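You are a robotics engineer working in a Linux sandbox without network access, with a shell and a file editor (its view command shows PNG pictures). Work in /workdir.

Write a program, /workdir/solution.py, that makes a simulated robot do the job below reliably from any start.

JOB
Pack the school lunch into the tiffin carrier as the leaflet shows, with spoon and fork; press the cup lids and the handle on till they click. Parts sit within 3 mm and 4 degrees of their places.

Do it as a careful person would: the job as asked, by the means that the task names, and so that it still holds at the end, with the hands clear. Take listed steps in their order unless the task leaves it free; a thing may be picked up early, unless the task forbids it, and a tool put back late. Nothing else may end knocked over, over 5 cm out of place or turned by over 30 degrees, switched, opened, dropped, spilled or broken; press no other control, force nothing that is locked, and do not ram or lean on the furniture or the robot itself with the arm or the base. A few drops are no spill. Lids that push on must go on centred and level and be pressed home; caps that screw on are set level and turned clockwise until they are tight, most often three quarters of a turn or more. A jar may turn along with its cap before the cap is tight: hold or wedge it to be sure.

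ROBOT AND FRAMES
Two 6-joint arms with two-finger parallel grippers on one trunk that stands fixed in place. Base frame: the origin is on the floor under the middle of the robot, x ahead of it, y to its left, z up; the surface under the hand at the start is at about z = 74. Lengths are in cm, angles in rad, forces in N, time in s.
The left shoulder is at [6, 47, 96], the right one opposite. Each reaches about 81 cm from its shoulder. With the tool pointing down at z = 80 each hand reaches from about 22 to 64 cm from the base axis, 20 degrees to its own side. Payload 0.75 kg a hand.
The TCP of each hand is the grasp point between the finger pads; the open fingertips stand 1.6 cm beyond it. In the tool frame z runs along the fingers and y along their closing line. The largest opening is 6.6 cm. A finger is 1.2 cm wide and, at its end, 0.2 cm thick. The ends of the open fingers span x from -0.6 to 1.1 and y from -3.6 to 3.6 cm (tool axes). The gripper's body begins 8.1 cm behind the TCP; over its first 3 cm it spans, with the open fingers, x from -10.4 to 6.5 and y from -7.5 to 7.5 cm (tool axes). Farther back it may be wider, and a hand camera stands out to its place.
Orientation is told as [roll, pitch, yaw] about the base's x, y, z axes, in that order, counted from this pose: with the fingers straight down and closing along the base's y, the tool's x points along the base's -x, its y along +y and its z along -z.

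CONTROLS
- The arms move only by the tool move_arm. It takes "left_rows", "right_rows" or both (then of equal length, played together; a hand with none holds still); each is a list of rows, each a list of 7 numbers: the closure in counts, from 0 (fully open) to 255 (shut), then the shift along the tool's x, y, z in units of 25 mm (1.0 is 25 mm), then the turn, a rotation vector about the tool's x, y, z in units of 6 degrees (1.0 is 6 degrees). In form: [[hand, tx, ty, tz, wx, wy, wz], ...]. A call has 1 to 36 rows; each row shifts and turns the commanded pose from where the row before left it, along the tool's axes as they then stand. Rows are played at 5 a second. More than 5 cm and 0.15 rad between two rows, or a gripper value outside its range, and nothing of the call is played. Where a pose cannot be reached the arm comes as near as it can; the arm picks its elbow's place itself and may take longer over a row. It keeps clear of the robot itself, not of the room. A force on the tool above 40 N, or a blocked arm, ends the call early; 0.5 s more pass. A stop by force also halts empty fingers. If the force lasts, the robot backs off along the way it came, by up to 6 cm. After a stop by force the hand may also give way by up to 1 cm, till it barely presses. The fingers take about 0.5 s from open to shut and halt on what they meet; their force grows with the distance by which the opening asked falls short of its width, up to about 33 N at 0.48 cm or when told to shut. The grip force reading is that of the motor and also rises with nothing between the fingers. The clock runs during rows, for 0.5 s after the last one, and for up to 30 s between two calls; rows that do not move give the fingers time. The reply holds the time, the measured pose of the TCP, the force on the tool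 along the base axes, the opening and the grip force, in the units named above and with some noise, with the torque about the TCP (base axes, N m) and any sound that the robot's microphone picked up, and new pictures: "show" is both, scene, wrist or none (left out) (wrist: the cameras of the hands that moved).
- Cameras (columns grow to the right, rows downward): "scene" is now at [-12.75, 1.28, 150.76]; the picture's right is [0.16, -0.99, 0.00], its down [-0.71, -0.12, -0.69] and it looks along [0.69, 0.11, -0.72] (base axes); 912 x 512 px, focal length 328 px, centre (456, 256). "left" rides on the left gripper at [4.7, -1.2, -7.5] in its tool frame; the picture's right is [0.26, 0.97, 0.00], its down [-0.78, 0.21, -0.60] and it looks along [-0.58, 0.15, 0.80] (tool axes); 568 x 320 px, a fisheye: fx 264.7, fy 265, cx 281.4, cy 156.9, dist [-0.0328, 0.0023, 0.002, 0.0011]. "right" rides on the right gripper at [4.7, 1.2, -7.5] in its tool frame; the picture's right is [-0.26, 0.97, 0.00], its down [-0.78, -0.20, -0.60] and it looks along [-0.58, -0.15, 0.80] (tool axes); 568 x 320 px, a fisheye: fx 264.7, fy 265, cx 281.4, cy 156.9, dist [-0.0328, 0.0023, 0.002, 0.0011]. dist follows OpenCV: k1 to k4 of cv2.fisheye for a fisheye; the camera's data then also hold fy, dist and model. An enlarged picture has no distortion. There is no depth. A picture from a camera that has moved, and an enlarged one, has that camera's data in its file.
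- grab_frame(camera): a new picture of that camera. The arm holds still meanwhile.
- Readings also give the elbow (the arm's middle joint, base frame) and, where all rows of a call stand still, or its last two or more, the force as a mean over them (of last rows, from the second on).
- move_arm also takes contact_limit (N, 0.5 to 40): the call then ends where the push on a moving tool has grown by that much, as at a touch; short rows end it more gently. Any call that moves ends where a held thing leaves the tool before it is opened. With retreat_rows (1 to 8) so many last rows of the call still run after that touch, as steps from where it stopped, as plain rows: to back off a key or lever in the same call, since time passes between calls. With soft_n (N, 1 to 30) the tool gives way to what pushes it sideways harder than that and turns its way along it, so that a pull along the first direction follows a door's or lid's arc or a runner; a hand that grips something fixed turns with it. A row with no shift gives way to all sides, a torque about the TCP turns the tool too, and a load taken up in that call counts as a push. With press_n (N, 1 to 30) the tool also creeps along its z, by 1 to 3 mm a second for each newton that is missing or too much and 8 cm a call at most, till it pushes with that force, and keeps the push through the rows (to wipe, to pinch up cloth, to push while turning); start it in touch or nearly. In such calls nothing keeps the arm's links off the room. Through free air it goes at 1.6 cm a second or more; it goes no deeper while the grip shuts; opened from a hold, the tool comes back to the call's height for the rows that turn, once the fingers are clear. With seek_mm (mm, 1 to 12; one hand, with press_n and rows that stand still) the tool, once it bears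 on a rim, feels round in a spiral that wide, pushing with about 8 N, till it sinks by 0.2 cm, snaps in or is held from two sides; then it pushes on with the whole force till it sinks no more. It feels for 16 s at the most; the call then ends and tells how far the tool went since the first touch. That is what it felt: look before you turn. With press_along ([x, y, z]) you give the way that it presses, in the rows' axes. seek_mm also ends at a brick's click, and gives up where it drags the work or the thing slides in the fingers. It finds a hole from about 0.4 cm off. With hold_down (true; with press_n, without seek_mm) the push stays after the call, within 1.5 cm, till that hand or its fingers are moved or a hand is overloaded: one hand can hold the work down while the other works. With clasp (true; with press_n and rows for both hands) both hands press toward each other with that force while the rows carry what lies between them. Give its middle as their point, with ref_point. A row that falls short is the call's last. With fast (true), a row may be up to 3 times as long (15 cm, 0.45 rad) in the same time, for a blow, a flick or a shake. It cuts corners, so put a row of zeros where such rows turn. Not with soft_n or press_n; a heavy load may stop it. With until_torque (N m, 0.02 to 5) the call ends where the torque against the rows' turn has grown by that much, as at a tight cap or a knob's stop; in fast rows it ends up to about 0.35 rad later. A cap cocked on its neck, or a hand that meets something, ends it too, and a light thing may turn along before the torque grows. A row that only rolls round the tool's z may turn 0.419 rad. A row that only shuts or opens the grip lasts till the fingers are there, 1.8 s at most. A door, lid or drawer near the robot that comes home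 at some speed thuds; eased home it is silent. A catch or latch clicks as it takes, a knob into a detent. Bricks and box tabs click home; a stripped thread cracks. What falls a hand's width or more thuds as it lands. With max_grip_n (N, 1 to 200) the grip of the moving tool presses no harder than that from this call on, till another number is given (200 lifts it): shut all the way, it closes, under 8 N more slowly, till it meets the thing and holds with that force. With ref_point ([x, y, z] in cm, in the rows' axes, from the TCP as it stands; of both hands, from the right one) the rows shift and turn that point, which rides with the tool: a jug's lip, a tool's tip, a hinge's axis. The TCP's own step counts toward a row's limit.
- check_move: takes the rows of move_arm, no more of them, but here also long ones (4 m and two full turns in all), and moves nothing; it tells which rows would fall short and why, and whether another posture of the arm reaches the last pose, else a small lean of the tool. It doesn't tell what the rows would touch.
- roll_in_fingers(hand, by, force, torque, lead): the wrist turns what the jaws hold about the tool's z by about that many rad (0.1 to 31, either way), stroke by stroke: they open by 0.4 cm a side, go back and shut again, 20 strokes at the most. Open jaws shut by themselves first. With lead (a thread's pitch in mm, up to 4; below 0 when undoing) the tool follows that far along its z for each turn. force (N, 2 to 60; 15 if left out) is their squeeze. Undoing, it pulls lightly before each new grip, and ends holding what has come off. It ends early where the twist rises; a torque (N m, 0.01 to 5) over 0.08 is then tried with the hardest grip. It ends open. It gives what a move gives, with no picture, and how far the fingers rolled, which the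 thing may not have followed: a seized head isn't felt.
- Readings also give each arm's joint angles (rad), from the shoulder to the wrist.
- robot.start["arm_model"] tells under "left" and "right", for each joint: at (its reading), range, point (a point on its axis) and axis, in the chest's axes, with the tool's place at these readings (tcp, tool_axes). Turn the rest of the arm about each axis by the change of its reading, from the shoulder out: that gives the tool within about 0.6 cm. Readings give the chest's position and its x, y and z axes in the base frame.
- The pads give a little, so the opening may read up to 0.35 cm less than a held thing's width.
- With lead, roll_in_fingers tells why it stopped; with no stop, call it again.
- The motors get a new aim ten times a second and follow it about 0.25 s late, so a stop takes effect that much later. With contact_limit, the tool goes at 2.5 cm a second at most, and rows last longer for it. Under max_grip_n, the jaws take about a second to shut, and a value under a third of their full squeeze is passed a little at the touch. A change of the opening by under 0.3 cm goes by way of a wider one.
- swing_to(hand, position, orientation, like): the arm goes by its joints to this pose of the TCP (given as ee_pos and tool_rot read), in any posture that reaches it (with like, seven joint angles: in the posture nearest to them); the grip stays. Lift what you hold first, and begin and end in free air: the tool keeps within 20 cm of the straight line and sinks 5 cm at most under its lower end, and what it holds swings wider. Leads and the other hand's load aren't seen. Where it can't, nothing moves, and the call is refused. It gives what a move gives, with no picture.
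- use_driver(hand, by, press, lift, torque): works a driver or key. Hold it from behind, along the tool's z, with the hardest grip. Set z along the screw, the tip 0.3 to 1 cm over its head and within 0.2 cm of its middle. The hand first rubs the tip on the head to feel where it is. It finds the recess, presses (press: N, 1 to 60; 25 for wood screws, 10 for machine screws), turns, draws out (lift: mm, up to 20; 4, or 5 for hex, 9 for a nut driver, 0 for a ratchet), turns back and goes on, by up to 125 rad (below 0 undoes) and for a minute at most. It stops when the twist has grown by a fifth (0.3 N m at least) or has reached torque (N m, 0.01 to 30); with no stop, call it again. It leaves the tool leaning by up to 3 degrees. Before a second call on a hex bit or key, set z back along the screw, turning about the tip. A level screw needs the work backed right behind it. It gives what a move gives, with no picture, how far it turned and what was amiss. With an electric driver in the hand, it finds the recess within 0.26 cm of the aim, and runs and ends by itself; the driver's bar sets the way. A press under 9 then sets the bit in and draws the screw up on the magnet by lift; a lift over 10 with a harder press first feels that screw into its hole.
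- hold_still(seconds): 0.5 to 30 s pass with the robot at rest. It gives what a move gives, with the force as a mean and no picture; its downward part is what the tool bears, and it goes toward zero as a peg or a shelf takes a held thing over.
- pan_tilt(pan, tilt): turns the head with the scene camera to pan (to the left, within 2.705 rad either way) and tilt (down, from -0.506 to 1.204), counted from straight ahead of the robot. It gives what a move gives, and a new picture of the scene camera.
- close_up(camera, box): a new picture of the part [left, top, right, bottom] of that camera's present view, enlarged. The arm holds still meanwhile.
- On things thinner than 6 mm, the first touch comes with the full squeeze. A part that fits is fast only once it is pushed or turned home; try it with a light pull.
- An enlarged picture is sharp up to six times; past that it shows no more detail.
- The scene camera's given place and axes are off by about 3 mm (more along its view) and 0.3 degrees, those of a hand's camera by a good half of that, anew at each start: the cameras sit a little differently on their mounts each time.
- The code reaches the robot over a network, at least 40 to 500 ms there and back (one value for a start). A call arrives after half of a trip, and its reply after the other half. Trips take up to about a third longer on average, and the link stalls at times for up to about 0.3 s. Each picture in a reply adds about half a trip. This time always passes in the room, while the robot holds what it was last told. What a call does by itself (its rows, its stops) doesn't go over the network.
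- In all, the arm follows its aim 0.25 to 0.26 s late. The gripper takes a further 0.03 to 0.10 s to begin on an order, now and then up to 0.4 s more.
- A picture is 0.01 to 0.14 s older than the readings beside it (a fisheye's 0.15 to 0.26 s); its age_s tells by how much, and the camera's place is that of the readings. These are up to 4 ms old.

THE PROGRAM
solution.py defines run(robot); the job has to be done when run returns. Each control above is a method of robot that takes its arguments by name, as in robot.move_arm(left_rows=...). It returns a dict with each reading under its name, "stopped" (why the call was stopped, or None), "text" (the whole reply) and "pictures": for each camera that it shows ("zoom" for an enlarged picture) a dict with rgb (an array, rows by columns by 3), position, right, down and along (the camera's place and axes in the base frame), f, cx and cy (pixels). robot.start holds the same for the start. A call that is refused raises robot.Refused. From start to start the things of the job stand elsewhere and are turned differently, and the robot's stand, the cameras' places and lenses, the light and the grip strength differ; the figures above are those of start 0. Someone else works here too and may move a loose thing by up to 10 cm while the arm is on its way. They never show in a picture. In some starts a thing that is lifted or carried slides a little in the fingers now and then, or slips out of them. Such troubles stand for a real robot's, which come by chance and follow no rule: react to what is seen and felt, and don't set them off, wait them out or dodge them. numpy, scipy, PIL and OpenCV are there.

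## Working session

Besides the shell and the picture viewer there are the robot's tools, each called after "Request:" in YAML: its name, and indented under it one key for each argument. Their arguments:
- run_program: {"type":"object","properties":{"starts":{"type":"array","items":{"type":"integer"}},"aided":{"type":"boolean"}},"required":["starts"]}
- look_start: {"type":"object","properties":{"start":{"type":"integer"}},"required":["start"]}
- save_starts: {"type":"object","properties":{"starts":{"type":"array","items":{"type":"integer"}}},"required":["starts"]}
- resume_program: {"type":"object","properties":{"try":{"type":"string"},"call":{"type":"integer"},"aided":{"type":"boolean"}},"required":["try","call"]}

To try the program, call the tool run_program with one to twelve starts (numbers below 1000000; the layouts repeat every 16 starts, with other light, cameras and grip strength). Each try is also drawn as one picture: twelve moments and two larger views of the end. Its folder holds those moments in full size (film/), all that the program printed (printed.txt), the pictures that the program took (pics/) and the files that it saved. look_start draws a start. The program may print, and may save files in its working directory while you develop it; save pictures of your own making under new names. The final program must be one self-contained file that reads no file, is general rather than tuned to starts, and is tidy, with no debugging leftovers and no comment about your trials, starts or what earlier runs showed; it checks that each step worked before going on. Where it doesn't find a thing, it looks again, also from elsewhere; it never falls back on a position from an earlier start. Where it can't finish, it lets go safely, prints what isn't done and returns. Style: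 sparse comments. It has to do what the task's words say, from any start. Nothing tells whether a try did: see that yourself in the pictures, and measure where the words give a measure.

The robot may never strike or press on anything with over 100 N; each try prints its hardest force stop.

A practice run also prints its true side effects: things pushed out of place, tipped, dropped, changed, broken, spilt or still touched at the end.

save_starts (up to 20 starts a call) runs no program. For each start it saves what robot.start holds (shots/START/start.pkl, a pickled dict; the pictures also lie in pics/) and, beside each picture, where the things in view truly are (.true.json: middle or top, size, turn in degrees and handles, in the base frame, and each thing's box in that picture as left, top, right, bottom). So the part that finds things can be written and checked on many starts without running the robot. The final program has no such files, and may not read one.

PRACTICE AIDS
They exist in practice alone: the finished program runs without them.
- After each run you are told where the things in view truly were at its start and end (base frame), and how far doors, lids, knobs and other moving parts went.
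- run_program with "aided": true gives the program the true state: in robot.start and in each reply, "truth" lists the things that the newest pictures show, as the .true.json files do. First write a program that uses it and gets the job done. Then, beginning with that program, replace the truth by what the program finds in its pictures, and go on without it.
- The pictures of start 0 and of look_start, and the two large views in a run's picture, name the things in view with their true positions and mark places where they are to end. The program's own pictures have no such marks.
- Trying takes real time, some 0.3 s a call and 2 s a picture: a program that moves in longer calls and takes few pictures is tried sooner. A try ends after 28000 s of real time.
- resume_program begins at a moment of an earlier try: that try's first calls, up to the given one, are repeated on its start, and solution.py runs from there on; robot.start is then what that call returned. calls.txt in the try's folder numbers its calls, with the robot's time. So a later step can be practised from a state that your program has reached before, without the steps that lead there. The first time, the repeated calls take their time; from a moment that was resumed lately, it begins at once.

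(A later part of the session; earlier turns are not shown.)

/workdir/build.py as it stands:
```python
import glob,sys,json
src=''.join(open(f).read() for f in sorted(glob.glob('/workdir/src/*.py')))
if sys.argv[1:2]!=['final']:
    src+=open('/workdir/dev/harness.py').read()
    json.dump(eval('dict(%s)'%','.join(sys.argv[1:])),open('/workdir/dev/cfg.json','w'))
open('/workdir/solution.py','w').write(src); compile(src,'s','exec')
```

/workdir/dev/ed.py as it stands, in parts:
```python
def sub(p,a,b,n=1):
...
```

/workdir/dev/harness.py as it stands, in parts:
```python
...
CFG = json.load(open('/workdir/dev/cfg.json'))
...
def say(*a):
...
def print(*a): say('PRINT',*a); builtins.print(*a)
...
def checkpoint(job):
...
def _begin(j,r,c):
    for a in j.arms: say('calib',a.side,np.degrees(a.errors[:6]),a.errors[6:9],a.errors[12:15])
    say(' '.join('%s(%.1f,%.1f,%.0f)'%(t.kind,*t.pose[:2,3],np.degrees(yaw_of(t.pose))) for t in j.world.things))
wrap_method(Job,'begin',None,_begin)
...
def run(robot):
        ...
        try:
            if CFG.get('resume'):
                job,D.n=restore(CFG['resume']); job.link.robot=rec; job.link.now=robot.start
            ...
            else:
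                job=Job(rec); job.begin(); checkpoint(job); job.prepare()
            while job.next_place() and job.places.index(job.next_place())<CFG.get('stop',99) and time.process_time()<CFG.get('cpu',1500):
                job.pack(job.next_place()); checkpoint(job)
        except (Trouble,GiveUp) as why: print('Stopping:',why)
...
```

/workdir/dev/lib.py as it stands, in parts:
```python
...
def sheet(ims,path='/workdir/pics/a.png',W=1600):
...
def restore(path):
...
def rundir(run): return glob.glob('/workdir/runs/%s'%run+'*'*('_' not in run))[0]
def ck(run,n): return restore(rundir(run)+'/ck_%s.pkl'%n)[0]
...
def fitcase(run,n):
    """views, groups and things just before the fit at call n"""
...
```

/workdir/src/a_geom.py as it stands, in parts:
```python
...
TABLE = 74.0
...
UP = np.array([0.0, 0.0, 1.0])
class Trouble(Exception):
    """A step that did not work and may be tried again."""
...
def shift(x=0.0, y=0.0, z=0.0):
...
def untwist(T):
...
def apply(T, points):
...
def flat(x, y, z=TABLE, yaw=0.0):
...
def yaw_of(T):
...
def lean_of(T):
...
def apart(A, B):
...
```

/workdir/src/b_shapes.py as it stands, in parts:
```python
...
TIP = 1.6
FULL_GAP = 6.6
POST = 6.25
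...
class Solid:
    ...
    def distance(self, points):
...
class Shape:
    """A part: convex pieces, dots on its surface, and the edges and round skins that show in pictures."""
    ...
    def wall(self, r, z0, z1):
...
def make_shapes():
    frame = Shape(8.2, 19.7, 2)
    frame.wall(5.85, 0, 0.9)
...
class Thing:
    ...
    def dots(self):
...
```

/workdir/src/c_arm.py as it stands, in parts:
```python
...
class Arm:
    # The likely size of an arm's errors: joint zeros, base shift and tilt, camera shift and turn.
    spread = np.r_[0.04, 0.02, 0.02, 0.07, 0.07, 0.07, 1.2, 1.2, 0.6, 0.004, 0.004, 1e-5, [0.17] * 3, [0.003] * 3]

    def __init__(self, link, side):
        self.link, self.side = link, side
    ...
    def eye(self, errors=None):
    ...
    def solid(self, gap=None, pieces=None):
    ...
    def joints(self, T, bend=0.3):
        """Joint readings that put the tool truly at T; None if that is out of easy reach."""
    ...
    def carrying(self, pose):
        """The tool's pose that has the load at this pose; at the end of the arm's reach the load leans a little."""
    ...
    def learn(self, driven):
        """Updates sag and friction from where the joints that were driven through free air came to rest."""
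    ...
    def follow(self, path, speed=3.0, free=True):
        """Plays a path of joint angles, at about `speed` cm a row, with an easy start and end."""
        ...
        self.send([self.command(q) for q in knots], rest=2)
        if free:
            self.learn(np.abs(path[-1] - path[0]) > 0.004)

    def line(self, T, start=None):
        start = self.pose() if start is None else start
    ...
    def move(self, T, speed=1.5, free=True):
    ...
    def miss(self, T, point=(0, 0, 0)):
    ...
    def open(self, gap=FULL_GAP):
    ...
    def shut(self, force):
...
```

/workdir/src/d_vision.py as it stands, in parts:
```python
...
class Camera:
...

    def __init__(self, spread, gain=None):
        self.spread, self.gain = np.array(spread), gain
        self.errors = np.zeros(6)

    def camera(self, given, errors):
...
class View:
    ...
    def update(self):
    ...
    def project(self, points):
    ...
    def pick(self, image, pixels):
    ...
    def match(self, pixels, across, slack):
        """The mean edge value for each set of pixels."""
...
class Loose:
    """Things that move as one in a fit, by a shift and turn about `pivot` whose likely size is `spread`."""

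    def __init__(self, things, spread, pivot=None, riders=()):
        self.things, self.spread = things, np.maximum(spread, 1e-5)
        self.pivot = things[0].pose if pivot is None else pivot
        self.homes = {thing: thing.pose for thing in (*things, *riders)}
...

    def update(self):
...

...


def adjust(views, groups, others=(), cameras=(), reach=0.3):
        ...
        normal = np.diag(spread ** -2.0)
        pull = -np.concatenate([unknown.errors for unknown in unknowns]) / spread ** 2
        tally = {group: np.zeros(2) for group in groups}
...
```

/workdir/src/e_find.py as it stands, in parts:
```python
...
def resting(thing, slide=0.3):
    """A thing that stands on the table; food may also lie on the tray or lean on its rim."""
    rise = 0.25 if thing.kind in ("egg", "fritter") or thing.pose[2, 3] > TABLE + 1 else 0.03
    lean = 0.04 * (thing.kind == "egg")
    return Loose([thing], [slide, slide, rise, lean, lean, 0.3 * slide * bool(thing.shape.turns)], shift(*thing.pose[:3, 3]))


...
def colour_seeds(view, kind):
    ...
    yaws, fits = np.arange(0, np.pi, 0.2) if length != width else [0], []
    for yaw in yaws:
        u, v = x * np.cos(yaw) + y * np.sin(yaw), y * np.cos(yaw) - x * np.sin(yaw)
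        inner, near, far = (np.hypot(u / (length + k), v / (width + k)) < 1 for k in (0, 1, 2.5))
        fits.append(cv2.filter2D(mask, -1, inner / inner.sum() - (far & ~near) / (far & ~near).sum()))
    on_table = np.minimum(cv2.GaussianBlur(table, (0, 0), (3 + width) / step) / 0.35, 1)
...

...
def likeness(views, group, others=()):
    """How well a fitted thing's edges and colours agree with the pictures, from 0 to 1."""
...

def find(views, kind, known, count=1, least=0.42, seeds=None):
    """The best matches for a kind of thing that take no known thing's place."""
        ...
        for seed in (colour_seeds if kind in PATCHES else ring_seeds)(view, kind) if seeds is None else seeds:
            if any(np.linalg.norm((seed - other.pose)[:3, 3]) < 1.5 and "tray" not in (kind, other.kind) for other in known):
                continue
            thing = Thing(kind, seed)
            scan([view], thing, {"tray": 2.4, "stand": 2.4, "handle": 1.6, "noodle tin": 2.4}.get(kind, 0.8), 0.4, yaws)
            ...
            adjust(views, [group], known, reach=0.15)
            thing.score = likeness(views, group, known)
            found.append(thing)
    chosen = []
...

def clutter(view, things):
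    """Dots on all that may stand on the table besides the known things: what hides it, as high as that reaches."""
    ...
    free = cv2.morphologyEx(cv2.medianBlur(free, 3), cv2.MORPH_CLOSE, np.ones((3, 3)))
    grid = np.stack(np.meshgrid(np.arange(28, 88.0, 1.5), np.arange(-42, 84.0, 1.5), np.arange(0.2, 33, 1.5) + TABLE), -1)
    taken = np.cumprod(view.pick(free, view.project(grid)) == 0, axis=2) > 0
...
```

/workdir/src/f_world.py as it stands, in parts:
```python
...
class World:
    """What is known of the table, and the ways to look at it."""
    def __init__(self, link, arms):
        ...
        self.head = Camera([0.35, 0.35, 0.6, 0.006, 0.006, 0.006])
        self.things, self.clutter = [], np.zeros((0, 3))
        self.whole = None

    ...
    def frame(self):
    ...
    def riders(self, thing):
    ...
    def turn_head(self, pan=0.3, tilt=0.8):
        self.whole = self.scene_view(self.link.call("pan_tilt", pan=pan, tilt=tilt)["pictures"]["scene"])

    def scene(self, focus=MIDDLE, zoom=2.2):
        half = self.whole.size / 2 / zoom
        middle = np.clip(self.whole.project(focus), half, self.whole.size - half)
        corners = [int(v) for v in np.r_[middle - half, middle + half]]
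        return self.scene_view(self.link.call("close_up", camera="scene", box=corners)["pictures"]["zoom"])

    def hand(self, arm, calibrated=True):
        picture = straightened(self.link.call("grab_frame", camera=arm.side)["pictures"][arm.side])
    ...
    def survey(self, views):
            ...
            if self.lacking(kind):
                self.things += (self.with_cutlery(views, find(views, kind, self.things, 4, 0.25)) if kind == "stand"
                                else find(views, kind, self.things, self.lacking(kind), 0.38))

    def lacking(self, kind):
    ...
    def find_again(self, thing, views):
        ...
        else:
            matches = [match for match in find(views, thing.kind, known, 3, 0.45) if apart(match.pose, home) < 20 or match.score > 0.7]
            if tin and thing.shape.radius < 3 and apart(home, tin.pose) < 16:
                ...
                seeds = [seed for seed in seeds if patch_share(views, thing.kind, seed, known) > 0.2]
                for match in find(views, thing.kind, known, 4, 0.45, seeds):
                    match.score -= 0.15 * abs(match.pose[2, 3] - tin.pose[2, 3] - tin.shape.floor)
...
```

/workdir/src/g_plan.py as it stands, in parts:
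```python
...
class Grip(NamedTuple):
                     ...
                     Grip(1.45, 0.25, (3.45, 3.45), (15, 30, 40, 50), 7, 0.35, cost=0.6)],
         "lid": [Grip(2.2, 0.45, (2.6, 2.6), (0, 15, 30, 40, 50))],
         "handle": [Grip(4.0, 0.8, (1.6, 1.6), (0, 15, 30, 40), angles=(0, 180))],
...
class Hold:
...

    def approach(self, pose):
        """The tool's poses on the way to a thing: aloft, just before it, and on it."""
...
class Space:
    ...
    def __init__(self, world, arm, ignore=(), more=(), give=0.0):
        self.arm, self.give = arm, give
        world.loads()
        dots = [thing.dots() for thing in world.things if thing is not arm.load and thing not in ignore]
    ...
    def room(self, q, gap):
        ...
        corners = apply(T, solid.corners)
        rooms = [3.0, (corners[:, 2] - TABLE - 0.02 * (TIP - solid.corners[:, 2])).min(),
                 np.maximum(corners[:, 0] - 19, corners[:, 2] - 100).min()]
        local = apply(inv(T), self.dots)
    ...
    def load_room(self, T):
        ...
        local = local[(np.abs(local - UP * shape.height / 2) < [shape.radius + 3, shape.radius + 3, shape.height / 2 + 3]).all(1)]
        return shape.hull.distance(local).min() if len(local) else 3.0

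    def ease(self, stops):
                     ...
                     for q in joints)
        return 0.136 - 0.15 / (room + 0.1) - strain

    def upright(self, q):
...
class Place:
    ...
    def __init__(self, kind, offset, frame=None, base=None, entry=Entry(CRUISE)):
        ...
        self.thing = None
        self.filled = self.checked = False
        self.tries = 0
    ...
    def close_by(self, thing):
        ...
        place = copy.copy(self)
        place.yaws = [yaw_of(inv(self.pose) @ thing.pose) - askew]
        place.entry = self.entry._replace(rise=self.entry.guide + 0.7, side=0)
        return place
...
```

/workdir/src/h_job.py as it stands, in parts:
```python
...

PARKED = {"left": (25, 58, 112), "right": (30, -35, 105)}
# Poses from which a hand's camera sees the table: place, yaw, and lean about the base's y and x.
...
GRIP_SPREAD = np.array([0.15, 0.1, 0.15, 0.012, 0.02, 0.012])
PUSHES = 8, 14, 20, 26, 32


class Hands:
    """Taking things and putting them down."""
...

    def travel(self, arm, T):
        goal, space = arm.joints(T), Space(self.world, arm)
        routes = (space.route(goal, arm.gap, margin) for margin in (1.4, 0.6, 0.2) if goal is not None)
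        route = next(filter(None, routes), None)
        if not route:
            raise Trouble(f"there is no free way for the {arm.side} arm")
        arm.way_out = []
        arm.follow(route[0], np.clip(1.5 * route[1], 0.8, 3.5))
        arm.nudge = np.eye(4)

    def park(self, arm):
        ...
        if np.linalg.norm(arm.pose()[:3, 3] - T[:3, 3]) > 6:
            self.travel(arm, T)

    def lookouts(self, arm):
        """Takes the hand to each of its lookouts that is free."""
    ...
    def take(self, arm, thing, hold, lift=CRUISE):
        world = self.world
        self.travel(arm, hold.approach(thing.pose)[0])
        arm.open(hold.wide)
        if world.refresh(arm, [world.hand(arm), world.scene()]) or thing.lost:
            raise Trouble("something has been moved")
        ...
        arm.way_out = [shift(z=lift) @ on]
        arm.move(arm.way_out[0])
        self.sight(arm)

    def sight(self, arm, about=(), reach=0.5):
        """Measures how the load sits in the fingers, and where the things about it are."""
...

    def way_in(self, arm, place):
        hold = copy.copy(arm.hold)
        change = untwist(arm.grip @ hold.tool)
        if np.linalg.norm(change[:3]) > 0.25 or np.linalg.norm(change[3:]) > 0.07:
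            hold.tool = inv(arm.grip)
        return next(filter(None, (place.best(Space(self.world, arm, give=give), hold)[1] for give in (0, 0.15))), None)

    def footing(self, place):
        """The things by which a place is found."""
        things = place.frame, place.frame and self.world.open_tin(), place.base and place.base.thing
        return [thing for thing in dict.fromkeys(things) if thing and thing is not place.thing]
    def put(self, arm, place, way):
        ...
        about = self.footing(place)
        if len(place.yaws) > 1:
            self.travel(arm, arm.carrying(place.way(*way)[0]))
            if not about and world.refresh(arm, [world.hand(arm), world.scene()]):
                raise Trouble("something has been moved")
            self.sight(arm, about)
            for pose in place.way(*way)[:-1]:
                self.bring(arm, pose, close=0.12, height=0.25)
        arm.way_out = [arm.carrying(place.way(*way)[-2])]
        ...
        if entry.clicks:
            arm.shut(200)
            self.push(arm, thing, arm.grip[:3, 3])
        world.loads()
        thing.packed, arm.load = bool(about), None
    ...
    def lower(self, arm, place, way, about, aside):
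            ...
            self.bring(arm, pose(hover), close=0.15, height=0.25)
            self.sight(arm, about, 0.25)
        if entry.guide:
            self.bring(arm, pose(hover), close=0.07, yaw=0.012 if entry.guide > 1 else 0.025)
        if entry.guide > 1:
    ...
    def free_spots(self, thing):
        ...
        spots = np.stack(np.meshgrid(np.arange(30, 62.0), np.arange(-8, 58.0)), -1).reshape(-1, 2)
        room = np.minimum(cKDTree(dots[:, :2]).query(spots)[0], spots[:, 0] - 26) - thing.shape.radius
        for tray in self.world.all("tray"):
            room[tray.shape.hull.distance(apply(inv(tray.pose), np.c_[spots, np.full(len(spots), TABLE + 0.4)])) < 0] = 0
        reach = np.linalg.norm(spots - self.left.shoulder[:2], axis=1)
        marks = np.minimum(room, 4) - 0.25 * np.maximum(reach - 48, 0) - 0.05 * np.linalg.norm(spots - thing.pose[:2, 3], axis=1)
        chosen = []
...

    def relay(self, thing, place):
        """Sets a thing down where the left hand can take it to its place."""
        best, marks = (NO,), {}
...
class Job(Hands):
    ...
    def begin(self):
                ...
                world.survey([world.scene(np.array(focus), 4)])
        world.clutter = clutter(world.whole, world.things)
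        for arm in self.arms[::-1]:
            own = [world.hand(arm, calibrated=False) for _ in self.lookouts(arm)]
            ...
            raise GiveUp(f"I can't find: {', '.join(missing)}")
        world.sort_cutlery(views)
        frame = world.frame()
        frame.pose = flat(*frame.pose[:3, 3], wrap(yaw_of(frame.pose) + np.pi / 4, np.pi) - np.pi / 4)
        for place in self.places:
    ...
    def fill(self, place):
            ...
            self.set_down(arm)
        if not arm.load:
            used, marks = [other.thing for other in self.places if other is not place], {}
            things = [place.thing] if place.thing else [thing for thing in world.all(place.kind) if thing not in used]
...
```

View /workdir/pics/a.png

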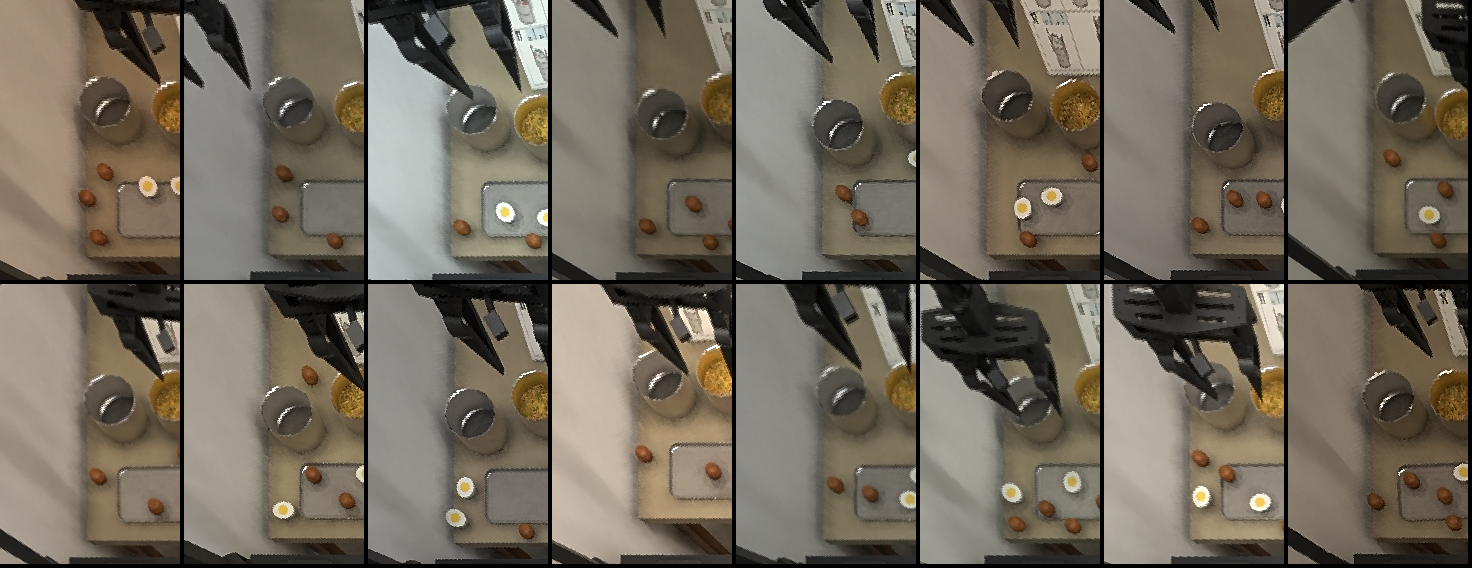

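```bash
cd /workdir; grep -n "TRUTH" runs/019_start8/log.txt | sed -n 10,12p | cut -c1-700; cat > dev/t43.py <<'E'
from lib import *
ims=[]
for n in (260,264,280):
    d=fitcase('019_start8',n)
    for v in d['views']:
        im=np.clip(cv2.cvtColor(v.hsv,cv2.COLOR_HSV2RGB)*255,0,255).astype(np.uint8)
        cap=[t for g in d['groups'] for t in g.things if t.kind=='cup lid'][0]
        c=v.project(cap.pose[:3,3]).astype(int); r=130 if v.size[0]<900 else 87
        ims.append(cv2.resize(im[max(0,c[1]-r):c[1]+r,c[0]-r:c[0]+r],(520,520),interpolation=cv2.INTER_CUBIC))
sheet(ims[0::2]+ims[1::2])
E
cd dev; python3 t43.py
```

```text
210: 244  525.6 TRUTH frame [50.7, 22.1, 83.8] yaw 6.0 tilt 0.0 mine [50.19 21.84] 5.7 | plain tin [0. 0.] z[ 5.4 11. ] yaw 58 tilt 0 | stew cup [-2.71  0.08] z[6.2 9.3] yaw -52 tilt 0 | sauce cup [2.82 0.01] z[6.2 9.3] yaw 61 tilt 0 | egg [0.06 2.51] z[3.2 5.1] yaw 0 tilt 0 | egg [ 0.15 -2.43] z[3.2 5.1] yaw 179 tilt 0 | noodle tin [ 0.1  -0.01] z[0.4 6. ] yaw 86 tilt 0
246: 286  590.5 TRUTH frame [49.7, 22.2, 83.8] yaw 6.0 tilt 0.0 mine [50.25 21.9 ] 4.7 | plain tin [ 0.1  -0.01] z[ 5.4 11. ] yaw 58 tilt 0 | stew cup [-2.6   0.17] z[6.2 9.3] yaw -52 tilt 0 | sauce cup [3.03 0.08] z[6.2 9.3] yaw 60 tilt 0 | egg [0.06 2.51] z[3.2 5.1] yaw 0 tilt 0 | egg [ 0.16 -2.33] z[3.2 5.1] yaw 179 tilt 0 | noodle tin [ 0.1  -0.01] z[0.4 6. ] yaw 85 tilt 0
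276: 314  623.5 TRUTH frame [49.7, 22.2, 83.8] yaw 6.0 tilt 0.0 mine [49.18 21.98] 6.2 | plain tin [ 0.2  -0.02] z[ 5.4 11. ] yaw 58 tilt 0 | stew cup [-2.5   0.16] z[6.2 9.3] yaw -52 tilt 0 | sauce cup [3.14 0.17] z[6.2 9.3] yaw 60 tilt 0 | egg [0.06 2.51] z[3.2 5.1] yaw 0 tilt 0 | egg [ 0.16 -2.33] z[3.2 5.1] yaw 179 tilt 0 | noodle tin [ 0.1  -0.01] z[0.4 6. ] yaw 86 tilt 0
```

View /workdir/pics/a.png

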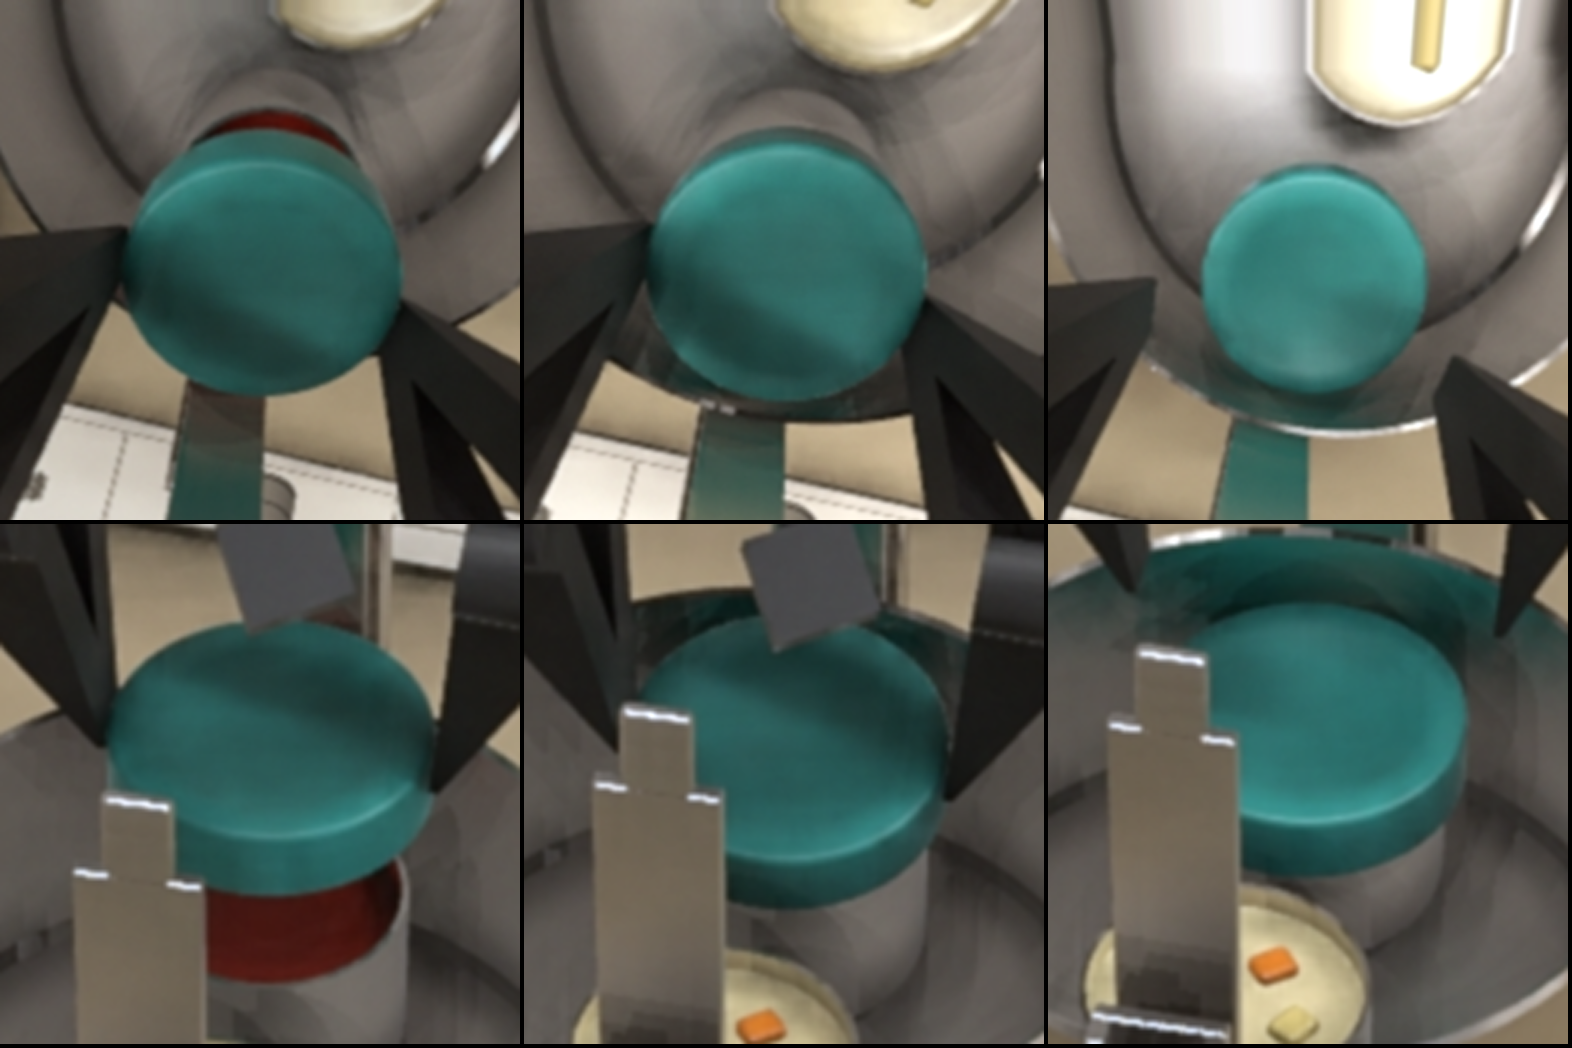

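```bash
cd /workdir; cat > dev/t44.py <<'E'
from lib import *
job=ck('019_start8',244); log=pickle.load(open(rundir('019_start8')+'/log.pkl','rb')); arm=job.left
d=restore(rundir('019_start8')+'/f0264.pkl'); things=d['things']
R={e[0]:e[3] for e in log}
job.link.now=R[262]; arm.nudge=d['tool']@inv(arm.pose())@arm.nudge
for n in range(259,276):
    if 'left_ee_pos' not in R[n]: continue
    job.link.now=R[n]; T=arm.pose(); o=[]
    for t in things:
        if t.kind in('frame','plain tin','stew cup'):
            P=apply(inv(T),t.dots()); dist=arm.solid().distance(P); i=dist.argmin(); o.append('%s %.2f %s'%(t.kind,dist[i],P[i]))
    print(n,T[:3,3],T[:3,2],*o)
E
cd dev; python3 t44.py
```

```text
261 [53.35 22.09 88.04] [ 0.13  0.01 -0.99] frame 1.84 [-2.92  0.95  0.16] plain tin 1.62 [-1.14  3.63  3.22] stew cup 4.07 [4.34 0.05 4.23]
262 [53.38 22.09 85.92] [ 0.11  0.02 -0.99] frame 0.50 [-3.75 -0.36 -7.39] plain tin 0.72 [-1.35 -3.61  1.06] stew cup 3.27 [4.14 0.62 2.18]
265 [53.52 22.14 86.28] [-0.03 -0.04 -1.  ] frame -0.01 [-2.5   0.26 -7.51] plain tin 0.75 [-1.35  3.66  1.11] stew cup 3.33 [3.92 0.65 3.09]
266 [53.75 22.07 86.18] [-0.02 -0.04 -1.  ] frame -0.12 [-2.36  0.3  -7.58] plain tin 0.64 [-1.16 -3.5   1.31] stew cup 3.47 [4.11 0.49 2.96]
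267 [53.71 22.15 86.04] [-0.02 -0.04 -1.  ] frame -0.26 [-2.35  0.23 -7.73] plain tin 0.53 [-1.21  3.64  0.89] stew cup 3.45 [4.12 0.71 2.84]
268 [53.55 22.21 86.04] [-0.03 -0.03 -1.  ] frame -0.24 [-2.45  0.18 -7.74] plain tin 0.66 [-1.16  3.81  0.9 ] stew cup 3.29 [3.95 0.62 2.87]
269 [53.79 22.18 85.21] [-0.02 -0.03 -1.  ] frame -1.05 [-2.29  0.23 -8.54] plain tin 0.14 [-1.11  3.59  0.1 ] stew cup 3.30 [4.24 0.65 1.99]
270 [53.8  22.18 85.21] [-0.02 -0.03 -1.  ] frame -1.05 [-2.28  0.23 -8.54] plain tin 0.16 [-1.1   3.59  0.1 ] stew cup 3.31 [4.25 0.65 1.99]
271 [53.85 22.18 85.19] [-0.01 -0.03 -1.  ] frame -1.06 [-2.27  0.24 -8.54] plain tin 0.16 [-1.04  3.6   0.08] stew cup 3.36 [4.31 0.65 1.96]
272 [53.87 22.2  85.17] [-0.01 -0.03 -1.  ] frame -1.09 [-2.25  0.24 -8.57] plain tin 0.14 [-1.02  3.58  0.07] stew cup 3.38 [4.33 0.63 1.93]
273 [53.9  22.24 85.14] [-0.01 -0.03 -1.  ] frame -1.13 [-2.21  0.22 -8.59] plain tin 0.10 [-0.98  3.54  0.05] stew cup 3.40 [4.37 0.59 1.91]
274 [53.9  22.29 85.12] [-0.01 -0.02 -1.  ] frame -1.13 [-2.23  0.2  -8.6 ] plain tin 0.05 [-0.98  3.49  0.05] stew cup 3.40 [4.37 0.52 1.88]
275 [53.94 22.26 85.09] [-0.01 -0.02 -1.  ] frame -1.16 [-2.21  0.23 -8.63] plain tin 0.06 [-0.94  3.52  0.02] stew cup 3.43 [4.42 0.55 1.85]
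```

```bash
cd /workdir
cd dev; cat ed.py; cat t21.py; cat > e1.py <<'E'
from ed import sub
# ---- priors
sub('src/d_vision.py','''    def __init__(self, spread, gain=None):
        self.spread, self.gain = np.array(spread), gain
        self.errors = np.zeros(6)
''','''    likely = 0

    def __init__(self, spread, gain=None):
        self.spread, self.gain = np.array(spread), gain
        self.errors = np.zeros(6)
''')
sub('src/d_vision.py','''    """Things that move as one in a fit, by a shift and turn about `pivot` whose likely size is `spread`."""

    def __init__(self, things, spread, pivot=None, riders=()):
        self.things, self.spread = things, np.maximum(spread, 1e-5)
''','''    """Things that move as one in a fit, by a shift and turn about `pivot` that lies within about `spread` of `likely`."""

    def __init__(self, things, spread, pivot=None, riders=(), likely=0):
        self.things, self.spread, self.likely = things, np.maximum(spread, 1e-5), likely
''')
sub('src/d_vision.py','pull = -np.concatenate([unknown.errors for unknown in unknowns]) / spread ** 2','pull = np.concatenate([unknown.likely - unknown.errors for unknown in unknowns]) / spread ** 2')
sub('src/c_arm.py','''[0.17] * 3, [0.003] * 3]
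''','''[0.17] * 3, [0.003] * 3]
    likely = 0
''')
sub('src/e_find.py','''    rise = 0.25 if thing.kind in ("egg", "fritter") or thing.pose[2, 3] > TABLE + 1 else 0.03
    lean = 0.04 * (thing.kind == "egg")
    return Loose([thing], [slide, slide, rise, lean, lean, 0.3 * slide * bool(thing.shape.turns)], shift(*thing.pose[:3, 3]))
''','''    height, food = thing.pose[2, 3] - TABLE, thing.kind in ("egg", "fritter")
    rise, lean = 0.25 if food or height > 1.2 else 0.03, 0.04 * (thing.kind == "egg")
    likely = np.r_[0, 0, (0.1 * food - height) * (height < 1.2), np.cross(thing.pose[:3, 2], UP) * (lean_of(thing.pose) < 0.5)]
    spread = [slide, slide, rise, lean, lean, 0.3 * slide * bool(thing.shape.turns)]
    return Loose([thing], spread, shift(*thing.pose[:3, 3]), likely=likely)
''')
# ---- wall
sub('src/e_find.py','def find(views, kind, known, count=1, least=0.42, seeds=None):','def find(views, kind, known, wall, count=1, least=0.42, seeds=None):')
sub('src/e_find.py','''            if any(np.linalg.norm((seed - other.pose)[:3, 3]) < 1.5 and "tray" not in (kind, other.kind) for other in known):
                continue
''','''            taken = (np.linalg.norm((seed - other.pose)[:3, 3]) < 1.5 and "tray" not in (kind, other.kind) for other in known)
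            if seed[1, 3] > wall or any(taken):
                continue
''')
sub('src/e_find.py','thing.score = likeness(views, group, known)\n','thing.score = likeness(views, group, known) * (thing.dots()[:, 1].max() < wall + 2)\n')
sub('src/e_find.py','''def clutter(view, things):''','''def left_edge(view):
    """The y at which the table's colour ends on the left."""
    x, y = np.meshgrid(np.arange(30, 80.0), np.arange(50, 85, 0.2), indexing="ij")
    yellow = view.pick(view.lab, view.project(np.dstack([x, y, np.full_like(x, TABLE)])))[..., 2]
    step = cv2.filter2D(yellow, -1, np.repeat([[0.2, -0.2]], 5, axis=1), borderType=cv2.BORDER_REPLICATE)
    return y[0, np.clip(step, 0, 5).mean(0).argmax()]


def clutter(view, things, wall):''')
sub('src/e_find.py','np.arange(-42, 84.0, 1.5)','np.arange(-42, wall - 2, 1.5)')
sub('src/f_world.py','''        self.things, self.clutter = [], np.zeros((0, 3))
''','''        self.things, self.clutter, self.wall = [], np.zeros((0, 3)), np.inf
        self.snags = []
''')
sub('src/f_world.py','''["pictures"]["scene"])

''','''["pictures"]["scene"])
        self.wall = left_edge(self.whole)

    def map_room(self):
        self.whole.update()
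        self.wall = left_edge(self.whole) + 0.2
        self.clutter = clutter(self.whole, self.things, self.wall)

''')
sub('src/f_world.py','''                self.things += (self.with_cutlery(views, find(views, kind, self.things, 4, 0.25)) if kind == "stand"
                                else find(views, kind, self.things, self.lacking(kind), 0.38))''','''                self.things += (self.with_cutlery(views, find(views, kind, self.things, self.wall, 4, 0.25)) if kind == "stand"
                                else find(views, kind, self.things, self.wall, self.lacking(kind), 0.38))''')
sub('src/f_world.py','''            matches = [match for match in find(views, thing.kind, known, 3, 0.45) if apart(match.pose, home) < 20 or match.score > 0.7]''',
'''            matches = [match for match in find(views, thing.kind, known, self.wall, 3, 0.45)
                       if apart(match.pose, home) < 20 or match.score > 0.7]''')
sub('src/f_world.py','find(views, thing.kind, known, 4, 0.45, seeds)','find(views, thing.kind, known, self.wall, 4, 0.45, seeds)')
sub('src/g_plan.py','''        self.arm, self.give = arm, give
''','''        self.arm, self.give, self.wall, self.snags = arm, give, world.wall, world.snags
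''')
sub('src/g_plan.py','''        rooms = [3.0, (corners[:, 2] - TABLE - 0.02 * (TIP - solid.corners[:, 2])).min(),
                 np.maximum(corners[:, 0] - 19, corners[:, 2] - 100).min()]''','''        rooms = [3.0, (np.minimum(corners[:, 2] - TABLE, self.wall - corners[:, 1]) - 0.02 * (TIP - solid.corners[:, 2])).min(),
                 np.maximum(corners[:, 0] - 19, corners[:, 2] - 100).min()]''')
sub('src/g_plan.py','''        return shape.hull.distance(local).min() if len(local) else 3.0
''','''        return min(shape.hull.distance(local).min(initial=3.0), self.wall - apply(pose, shape.corners)[:, 1].max())
''')
sub('src/g_plan.py','''        return 0.136 - 0.15 / (room + 0.1) - strain
''','''        snags = sum(np.linalg.norm(untwist(inv(snag) @ stops[0][0]) / np.repeat([2.5, 0.45], 3)) < 1 for snag in self.snags)
        return 0.136 - 0.15 / (room + 0.1) - strain - 0.5 * snags
''')
sub('src/h_job.py','"left": (25, 58, 112)','"left": (30, 46, 112)')
sub('src/h_job.py','''        world.clutter = clutter(world.whole, world.things)
''','''        world.map_room()
''')
sub('src/h_job.py','''        world.sort_cutlery(views)
''','''        world.sort_cutlery(views)
        world.map_room()
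''')
# ---- blocked moves
sub('src/c_arm.py','''        if free:
            self.learn(''','''        if free:
            if np.linalg.norm(self.miss(self.pose(path[-1]))[:3]) > 1.4:
                raise Trouble(f"the {self.side} arm is held up by something")
            self.learn(''')
# ---- gap changes
sub('src/h_job.py','''    def travel(self, arm, T):
        goal, space = arm.joints(T), Space(self.world, arm)
        routes = (space.route(goal, arm.gap, margin) for margin in (1.4, 0.6, 0.2) if goal is not None)
        route = next(filter(None, routes), None)
        if not route:
            raise Trouble(f"there is no free way for the {arm.side} arm")
        arm.way_out = []
        arm.follow(route[0], np.clip(1.5 * route[1], 0.8, 3.5))
        arm.nudge = np.eye(4)
''','''    def travel(self, arm, T, gap=None):
        """Takes the hand through free air to a pose; empty fingers go to the gap where they have room for that."""
        goal, space = arm.joints(T), Space(self.world, arm)
        if goal is None:
            raise Trouble(f"the {arm.side} arm can't reach where it should go")
        if gap is not None and min(space.room(goal, width) for width in np.linspace(arm.gap, gap, 4)[:3]) < 0:
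            self.park(arm)
            arm.open(gap)
            gap = None
        route = next(filter(None, (space.route(goal, arm.gap, margin) for margin in (1.4, 0.6, 0.2))), None)
        if not route:
            raise Trouble(f"there is no free way for the {arm.side} arm")
        arm.way_out = []
        arm.follow(route[0], np.clip(1.5 * route[1], 0.8, 3.5))
        arm.nudge = np.eye(4)
        if gap is not None:
            arm.open(gap)
''')
sub('src/h_job.py','''            self.travel(arm, T)
            arm.open()
''','''            self.travel(arm, T, FULL_GAP)
''')
sub('src/h_job.py','''        self.travel(arm, hold.approach(thing.pose)[0])
        arm.open(hold.wide)
''','''        world.snags.append(thing.pose @ hold.tool)
        self.travel(arm, hold.approach(thing.pose)[0], hold.wide)
''')
sub('src/h_job.py','''        arm.move(arm.way_out[0])
        self.sight(arm)
''','''        arm.move(arm.way_out[0])
        self.sight(arm)
        world.snags.pop()
''')
sub('src/h_job.py','''        arm.shut(200)
        self.travel(arm, shift(z=3) @ T)
''','''        self.travel(arm, shift(z=3) @ T, 0)
''')
# ---- slides
sub('src/h_job.py','''    def way_in(self, arm, place):
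        hold = copy.copy(arm.hold)
        change = untwist(arm.grip @ hold.tool)
        if np.linalg.norm(change[:3]) > 0.25 or np.linalg.norm(change[3:]) > 0.07:
            hold.tool = inv(arm.grip)
        return next(filter(None, (place.best(Space(self.world, arm, give=give), hold)[1] for give in (0, 0.15))), None)
''','''    def way_in(self, arm, place):
        arm.hold = arm.hold.as_found(arm.grip)
        return next(filter(None, (place.best(Space(self.world, arm, give=give), arm.hold)[1] for give in (0, 0.15))), None)

    def keep_clear(self, arm, pose):
        """Makes sure that the hand still has room with its load at this pose, if that has slid."""
        planned, arm.hold = arm.hold, arm.hold.as_found(arm.grip)
        if arm.hold is not planned and Space(self.world, arm, give=0.2).room(arm.joints(arm.carrying(pose)), arm.gap) < 0:
            raise Trouble(f"the {arm.load.kind} has slid in the fingers")
''')
sub('src/g_plan.py','''    def approach(self, pose):''','''    def as_found(self, grip):
        """The hold itself, or a copy that is put right if the thing sits otherwise in the fingers."""
        change = untwist(grip @ self.tool)
        if np.linalg.norm(change[:3]) < 0.3 and np.linalg.norm(change[3:]) < 0.05:
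            return self
        hold = copy.copy(self)
        hold.tool = inv(grip)
        return hold

    def approach(self, pose):''')
sub('src/h_job.py','''        if len(place.yaws) > 1:
            self.travel''','''        if not place.near:
            self.travel''')
sub('src/h_job.py','''            self.sight(arm, about)
            for pose''','''            self.sight(arm, about)
            self.keep_clear(arm, place.way(*way)[-1])
            for pose''')
sub('src/h_job.py','''            self.sight(arm, about, 0.25)
''','''            self.sight(arm, about, 0.25)
            self.keep_clear(arm, pose(way[2]))
''')
sub('src/g_plan.py','self.filled = self.checked = False','self.filled = self.checked = self.near = False')
sub('src/g_plan.py','''        place.yaws = [yaw_of(inv(self.pose) @ thing.pose) - askew]
''','''        place.yaws, place.near = [yaw_of(inv(self.pose) @ thing.pose) - askew], True
''')
# ---- frame
sub('src/g_plan.py','''         "lid": [Grip(''','''         "frame": [Grip(16.5, 1.0, (0.3, 1.8), (0, 15, 30, 45, 60), angles=(90, 270), out=out) for out in (POST, -POST)],
         "lid": [Grip(''')
sub('src/b_shapes.py','frame = Shape(8.2, 19.7, 2)','frame = Shape(8.2, 19.7, 2, 1.0)')
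sub('src/h_job.py','''        room = np.minimum(cKDTree(dots[:, :2]).query(spots)[0], spots[:, 0] - 26) - thing.shape.radius
''','''        room = np.min([cKDTree(dots[:, :2]).query(spots)[0], spots[:, 0] - 26, self.world.wall - spots[:, 1]], axis=0)
        room -= min(thing.shape.radius, 7.4)
''')
sub('src/h_job.py','''        marks = np.minimum(room, 4) - 0.25''','''        room[reach > (HANDY - 2 if thing.kind == "frame" else 70)] = 0
        marks = np.minimum(room, 4) - 0.25''')
sub('src/h_job.py','''PUSHES = 8, 14, 20, 26, 32
''','''PUSHES = 8, 14, 20, 26, 32
# The farthest from the left shoulder that the frame can be packed.
HANDY = 58.5
''')
sub('src/h_job.py','''    def relay(self, thing, place):
        """Sets a thing down where the left hand can take it to its place."""''','''    def relay(self, thing, place=None):
        """Sets a thing down where the left hand can take it to its place; one with no place isn't turned."""''')
sub('src/h_job.py','''            for yaw in yaws:
                stop = Place(thing.kind, flat(*spot, yaw=yaw))
                onward = choose_hold(spaces[self.left], thing, place, stop.pose, marks=marks)[0]
''','''            for yaw in yaws if place else [yaw_of(thing.pose)]:
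                stop = Place(thing.kind, flat(*spot, yaw=yaw))
                stop.yaws = stop.yaws if place else [0]
                onward = choose_hold(spaces[self.left], thing, place, stop.pose, marks=marks)[0] if place else -0.2 * tried
''')
sub('src/h_job.py','''        if not arm.load:
            used, marks''','''        if not arm.load and not world.riders(place.frame) and apart(place.frame.pose, shift(*arm.shoulder)) > HANDY:
            return self.relay(place.frame)
        if not arm.load:
            used, marks''')
E
python3 e1.py; cd ..; python3 build.py final && echo ok
```

```text
def sub(p,a,b,n=1):
    p='/workdir/'+p; s=open(p).read(); assert s.count(a)>=1,(p,a); assert n==0 or s.count(a)==n,(p,a,s.count(a)); open(p,'w').write(s.replace(a,b))
# planner dry run on true layouts
from lib import *
def job_for(s):
    J=Job(FakeRobot(pickle.load(open(f'/workdir/shots/{s}/start.pkl','rb')))); W=J.world
    for a in J.arms:
        q=a.joints(flat(*PARKED[a.side])@DOWN); a.goal=q; a.read_joints=(lambda q=q:q)
    W.things=true_things(s); f=W.frame(); y=wrap(yaw_of(f.pose)+np.pi/4,np.pi)-np.pi/4; f.pose=flat(*f.pose[:3,3],y)
    yy,zz=np.meshgrid(np.arange(0,46,1.5),np.arange(0,28,1.5)); D=np.c_[73.4-yy.ravel()*.14+zz.ravel()*.5,yy.ravel(),74+zz.ravel()]
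    xx,zz=np.meshgrid(np.arange(26,80,1.5),np.arange(0,33,1.5)); W.clutter=np.vstack([D,np.c_[xx.ravel(),xx.ravel()*0+66,74+zz.ravel()]])
    for p in J.places: p.frame=f
    return J
if __name__=='__main__':
  for s in map(int,sys.argv[1:]):
    J=job_for(s); W=J.world; L=J.left; o=[]; t0=time.time()
    si=J.shut_in(); o.append('shut:%s'%(si and si[0].kind))
    for P in J.places:
        k=P.kind; c=[t for t in W.all(k) if not t.packed]
        if not c: c=[Thing(k,flat(*J.free_spots(Thing(k,flat(36,12)))[0]))]; W.things+=c
        t=c[0]; S=Space(W,L,[t]); m,h=choose_hold(S,t,P); tag=''
        if h is None:
            tag='R'+('l' if choose_hold(S,t)[1] else 'r' if choose_hold(Space(W,J.right,[t]),t)[1] else '!!!')
            m,h=max((choose_hold(S,t,P,flat(*J.free_spots(t)[0],t.pose[2,3],y)) for y in (0,1.57)),key=first)
        if h is None: o.append(k[:3]+' NONE')
        else:
            b=P.best(S,h); o.append('%s%s %.1f l%.0f'%(k[:3],tag,m,np.degrees(np.pi-lean_of(h.tool)))+(' d%.1f'%b[1][2] if b[1][2] else '')+(' w%.1f'%h.width if k in('egg','spoon','fork','fritter') else ''))
        t.pose=P.pose; t.packed=True; P.thing=t
    print(s,'%.0fs'%(time.time()-t0),' | '.join(o),flush=True)
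ok
```

```bash
cd /workdir/dev; python3 - <<'E'
from ed import sub
sub('dev/harness.py',"job=Job(rec); job.begin(); checkpoint(job); job.prepare()","""job=Job(rec); job.begin()
                job.places=[p for p in job.places if p.kind not in CFG.get('skip',())]
                checkpoint(job); job.prepare()""")
sub('dev/harness.py',"if CFG.get('resume'):","if CFG.get('resume') and robot.start['t']>0:")
sub('dev/harness.py',"    say(' '.join('%s(%.1f","    say('wall %.1f'%j.world.wall,' '.join('%s(%.1f")
sub('dev/t21.py',"W.clutter=np.vstack([D,np.c_[xx.ravel(),xx.ravel()*0+66,74+zz.ravel()]])","W.clutter=D; W.wall=69. if s==5 else 64.2")
E
cd ..; rm -rf runs/01[0-7]_*/pics runs/018*/pics; python3 build.py "skip=('egg','sauce cup','stew cup','cup lid','fritter')"
```

```text
(no output)
```

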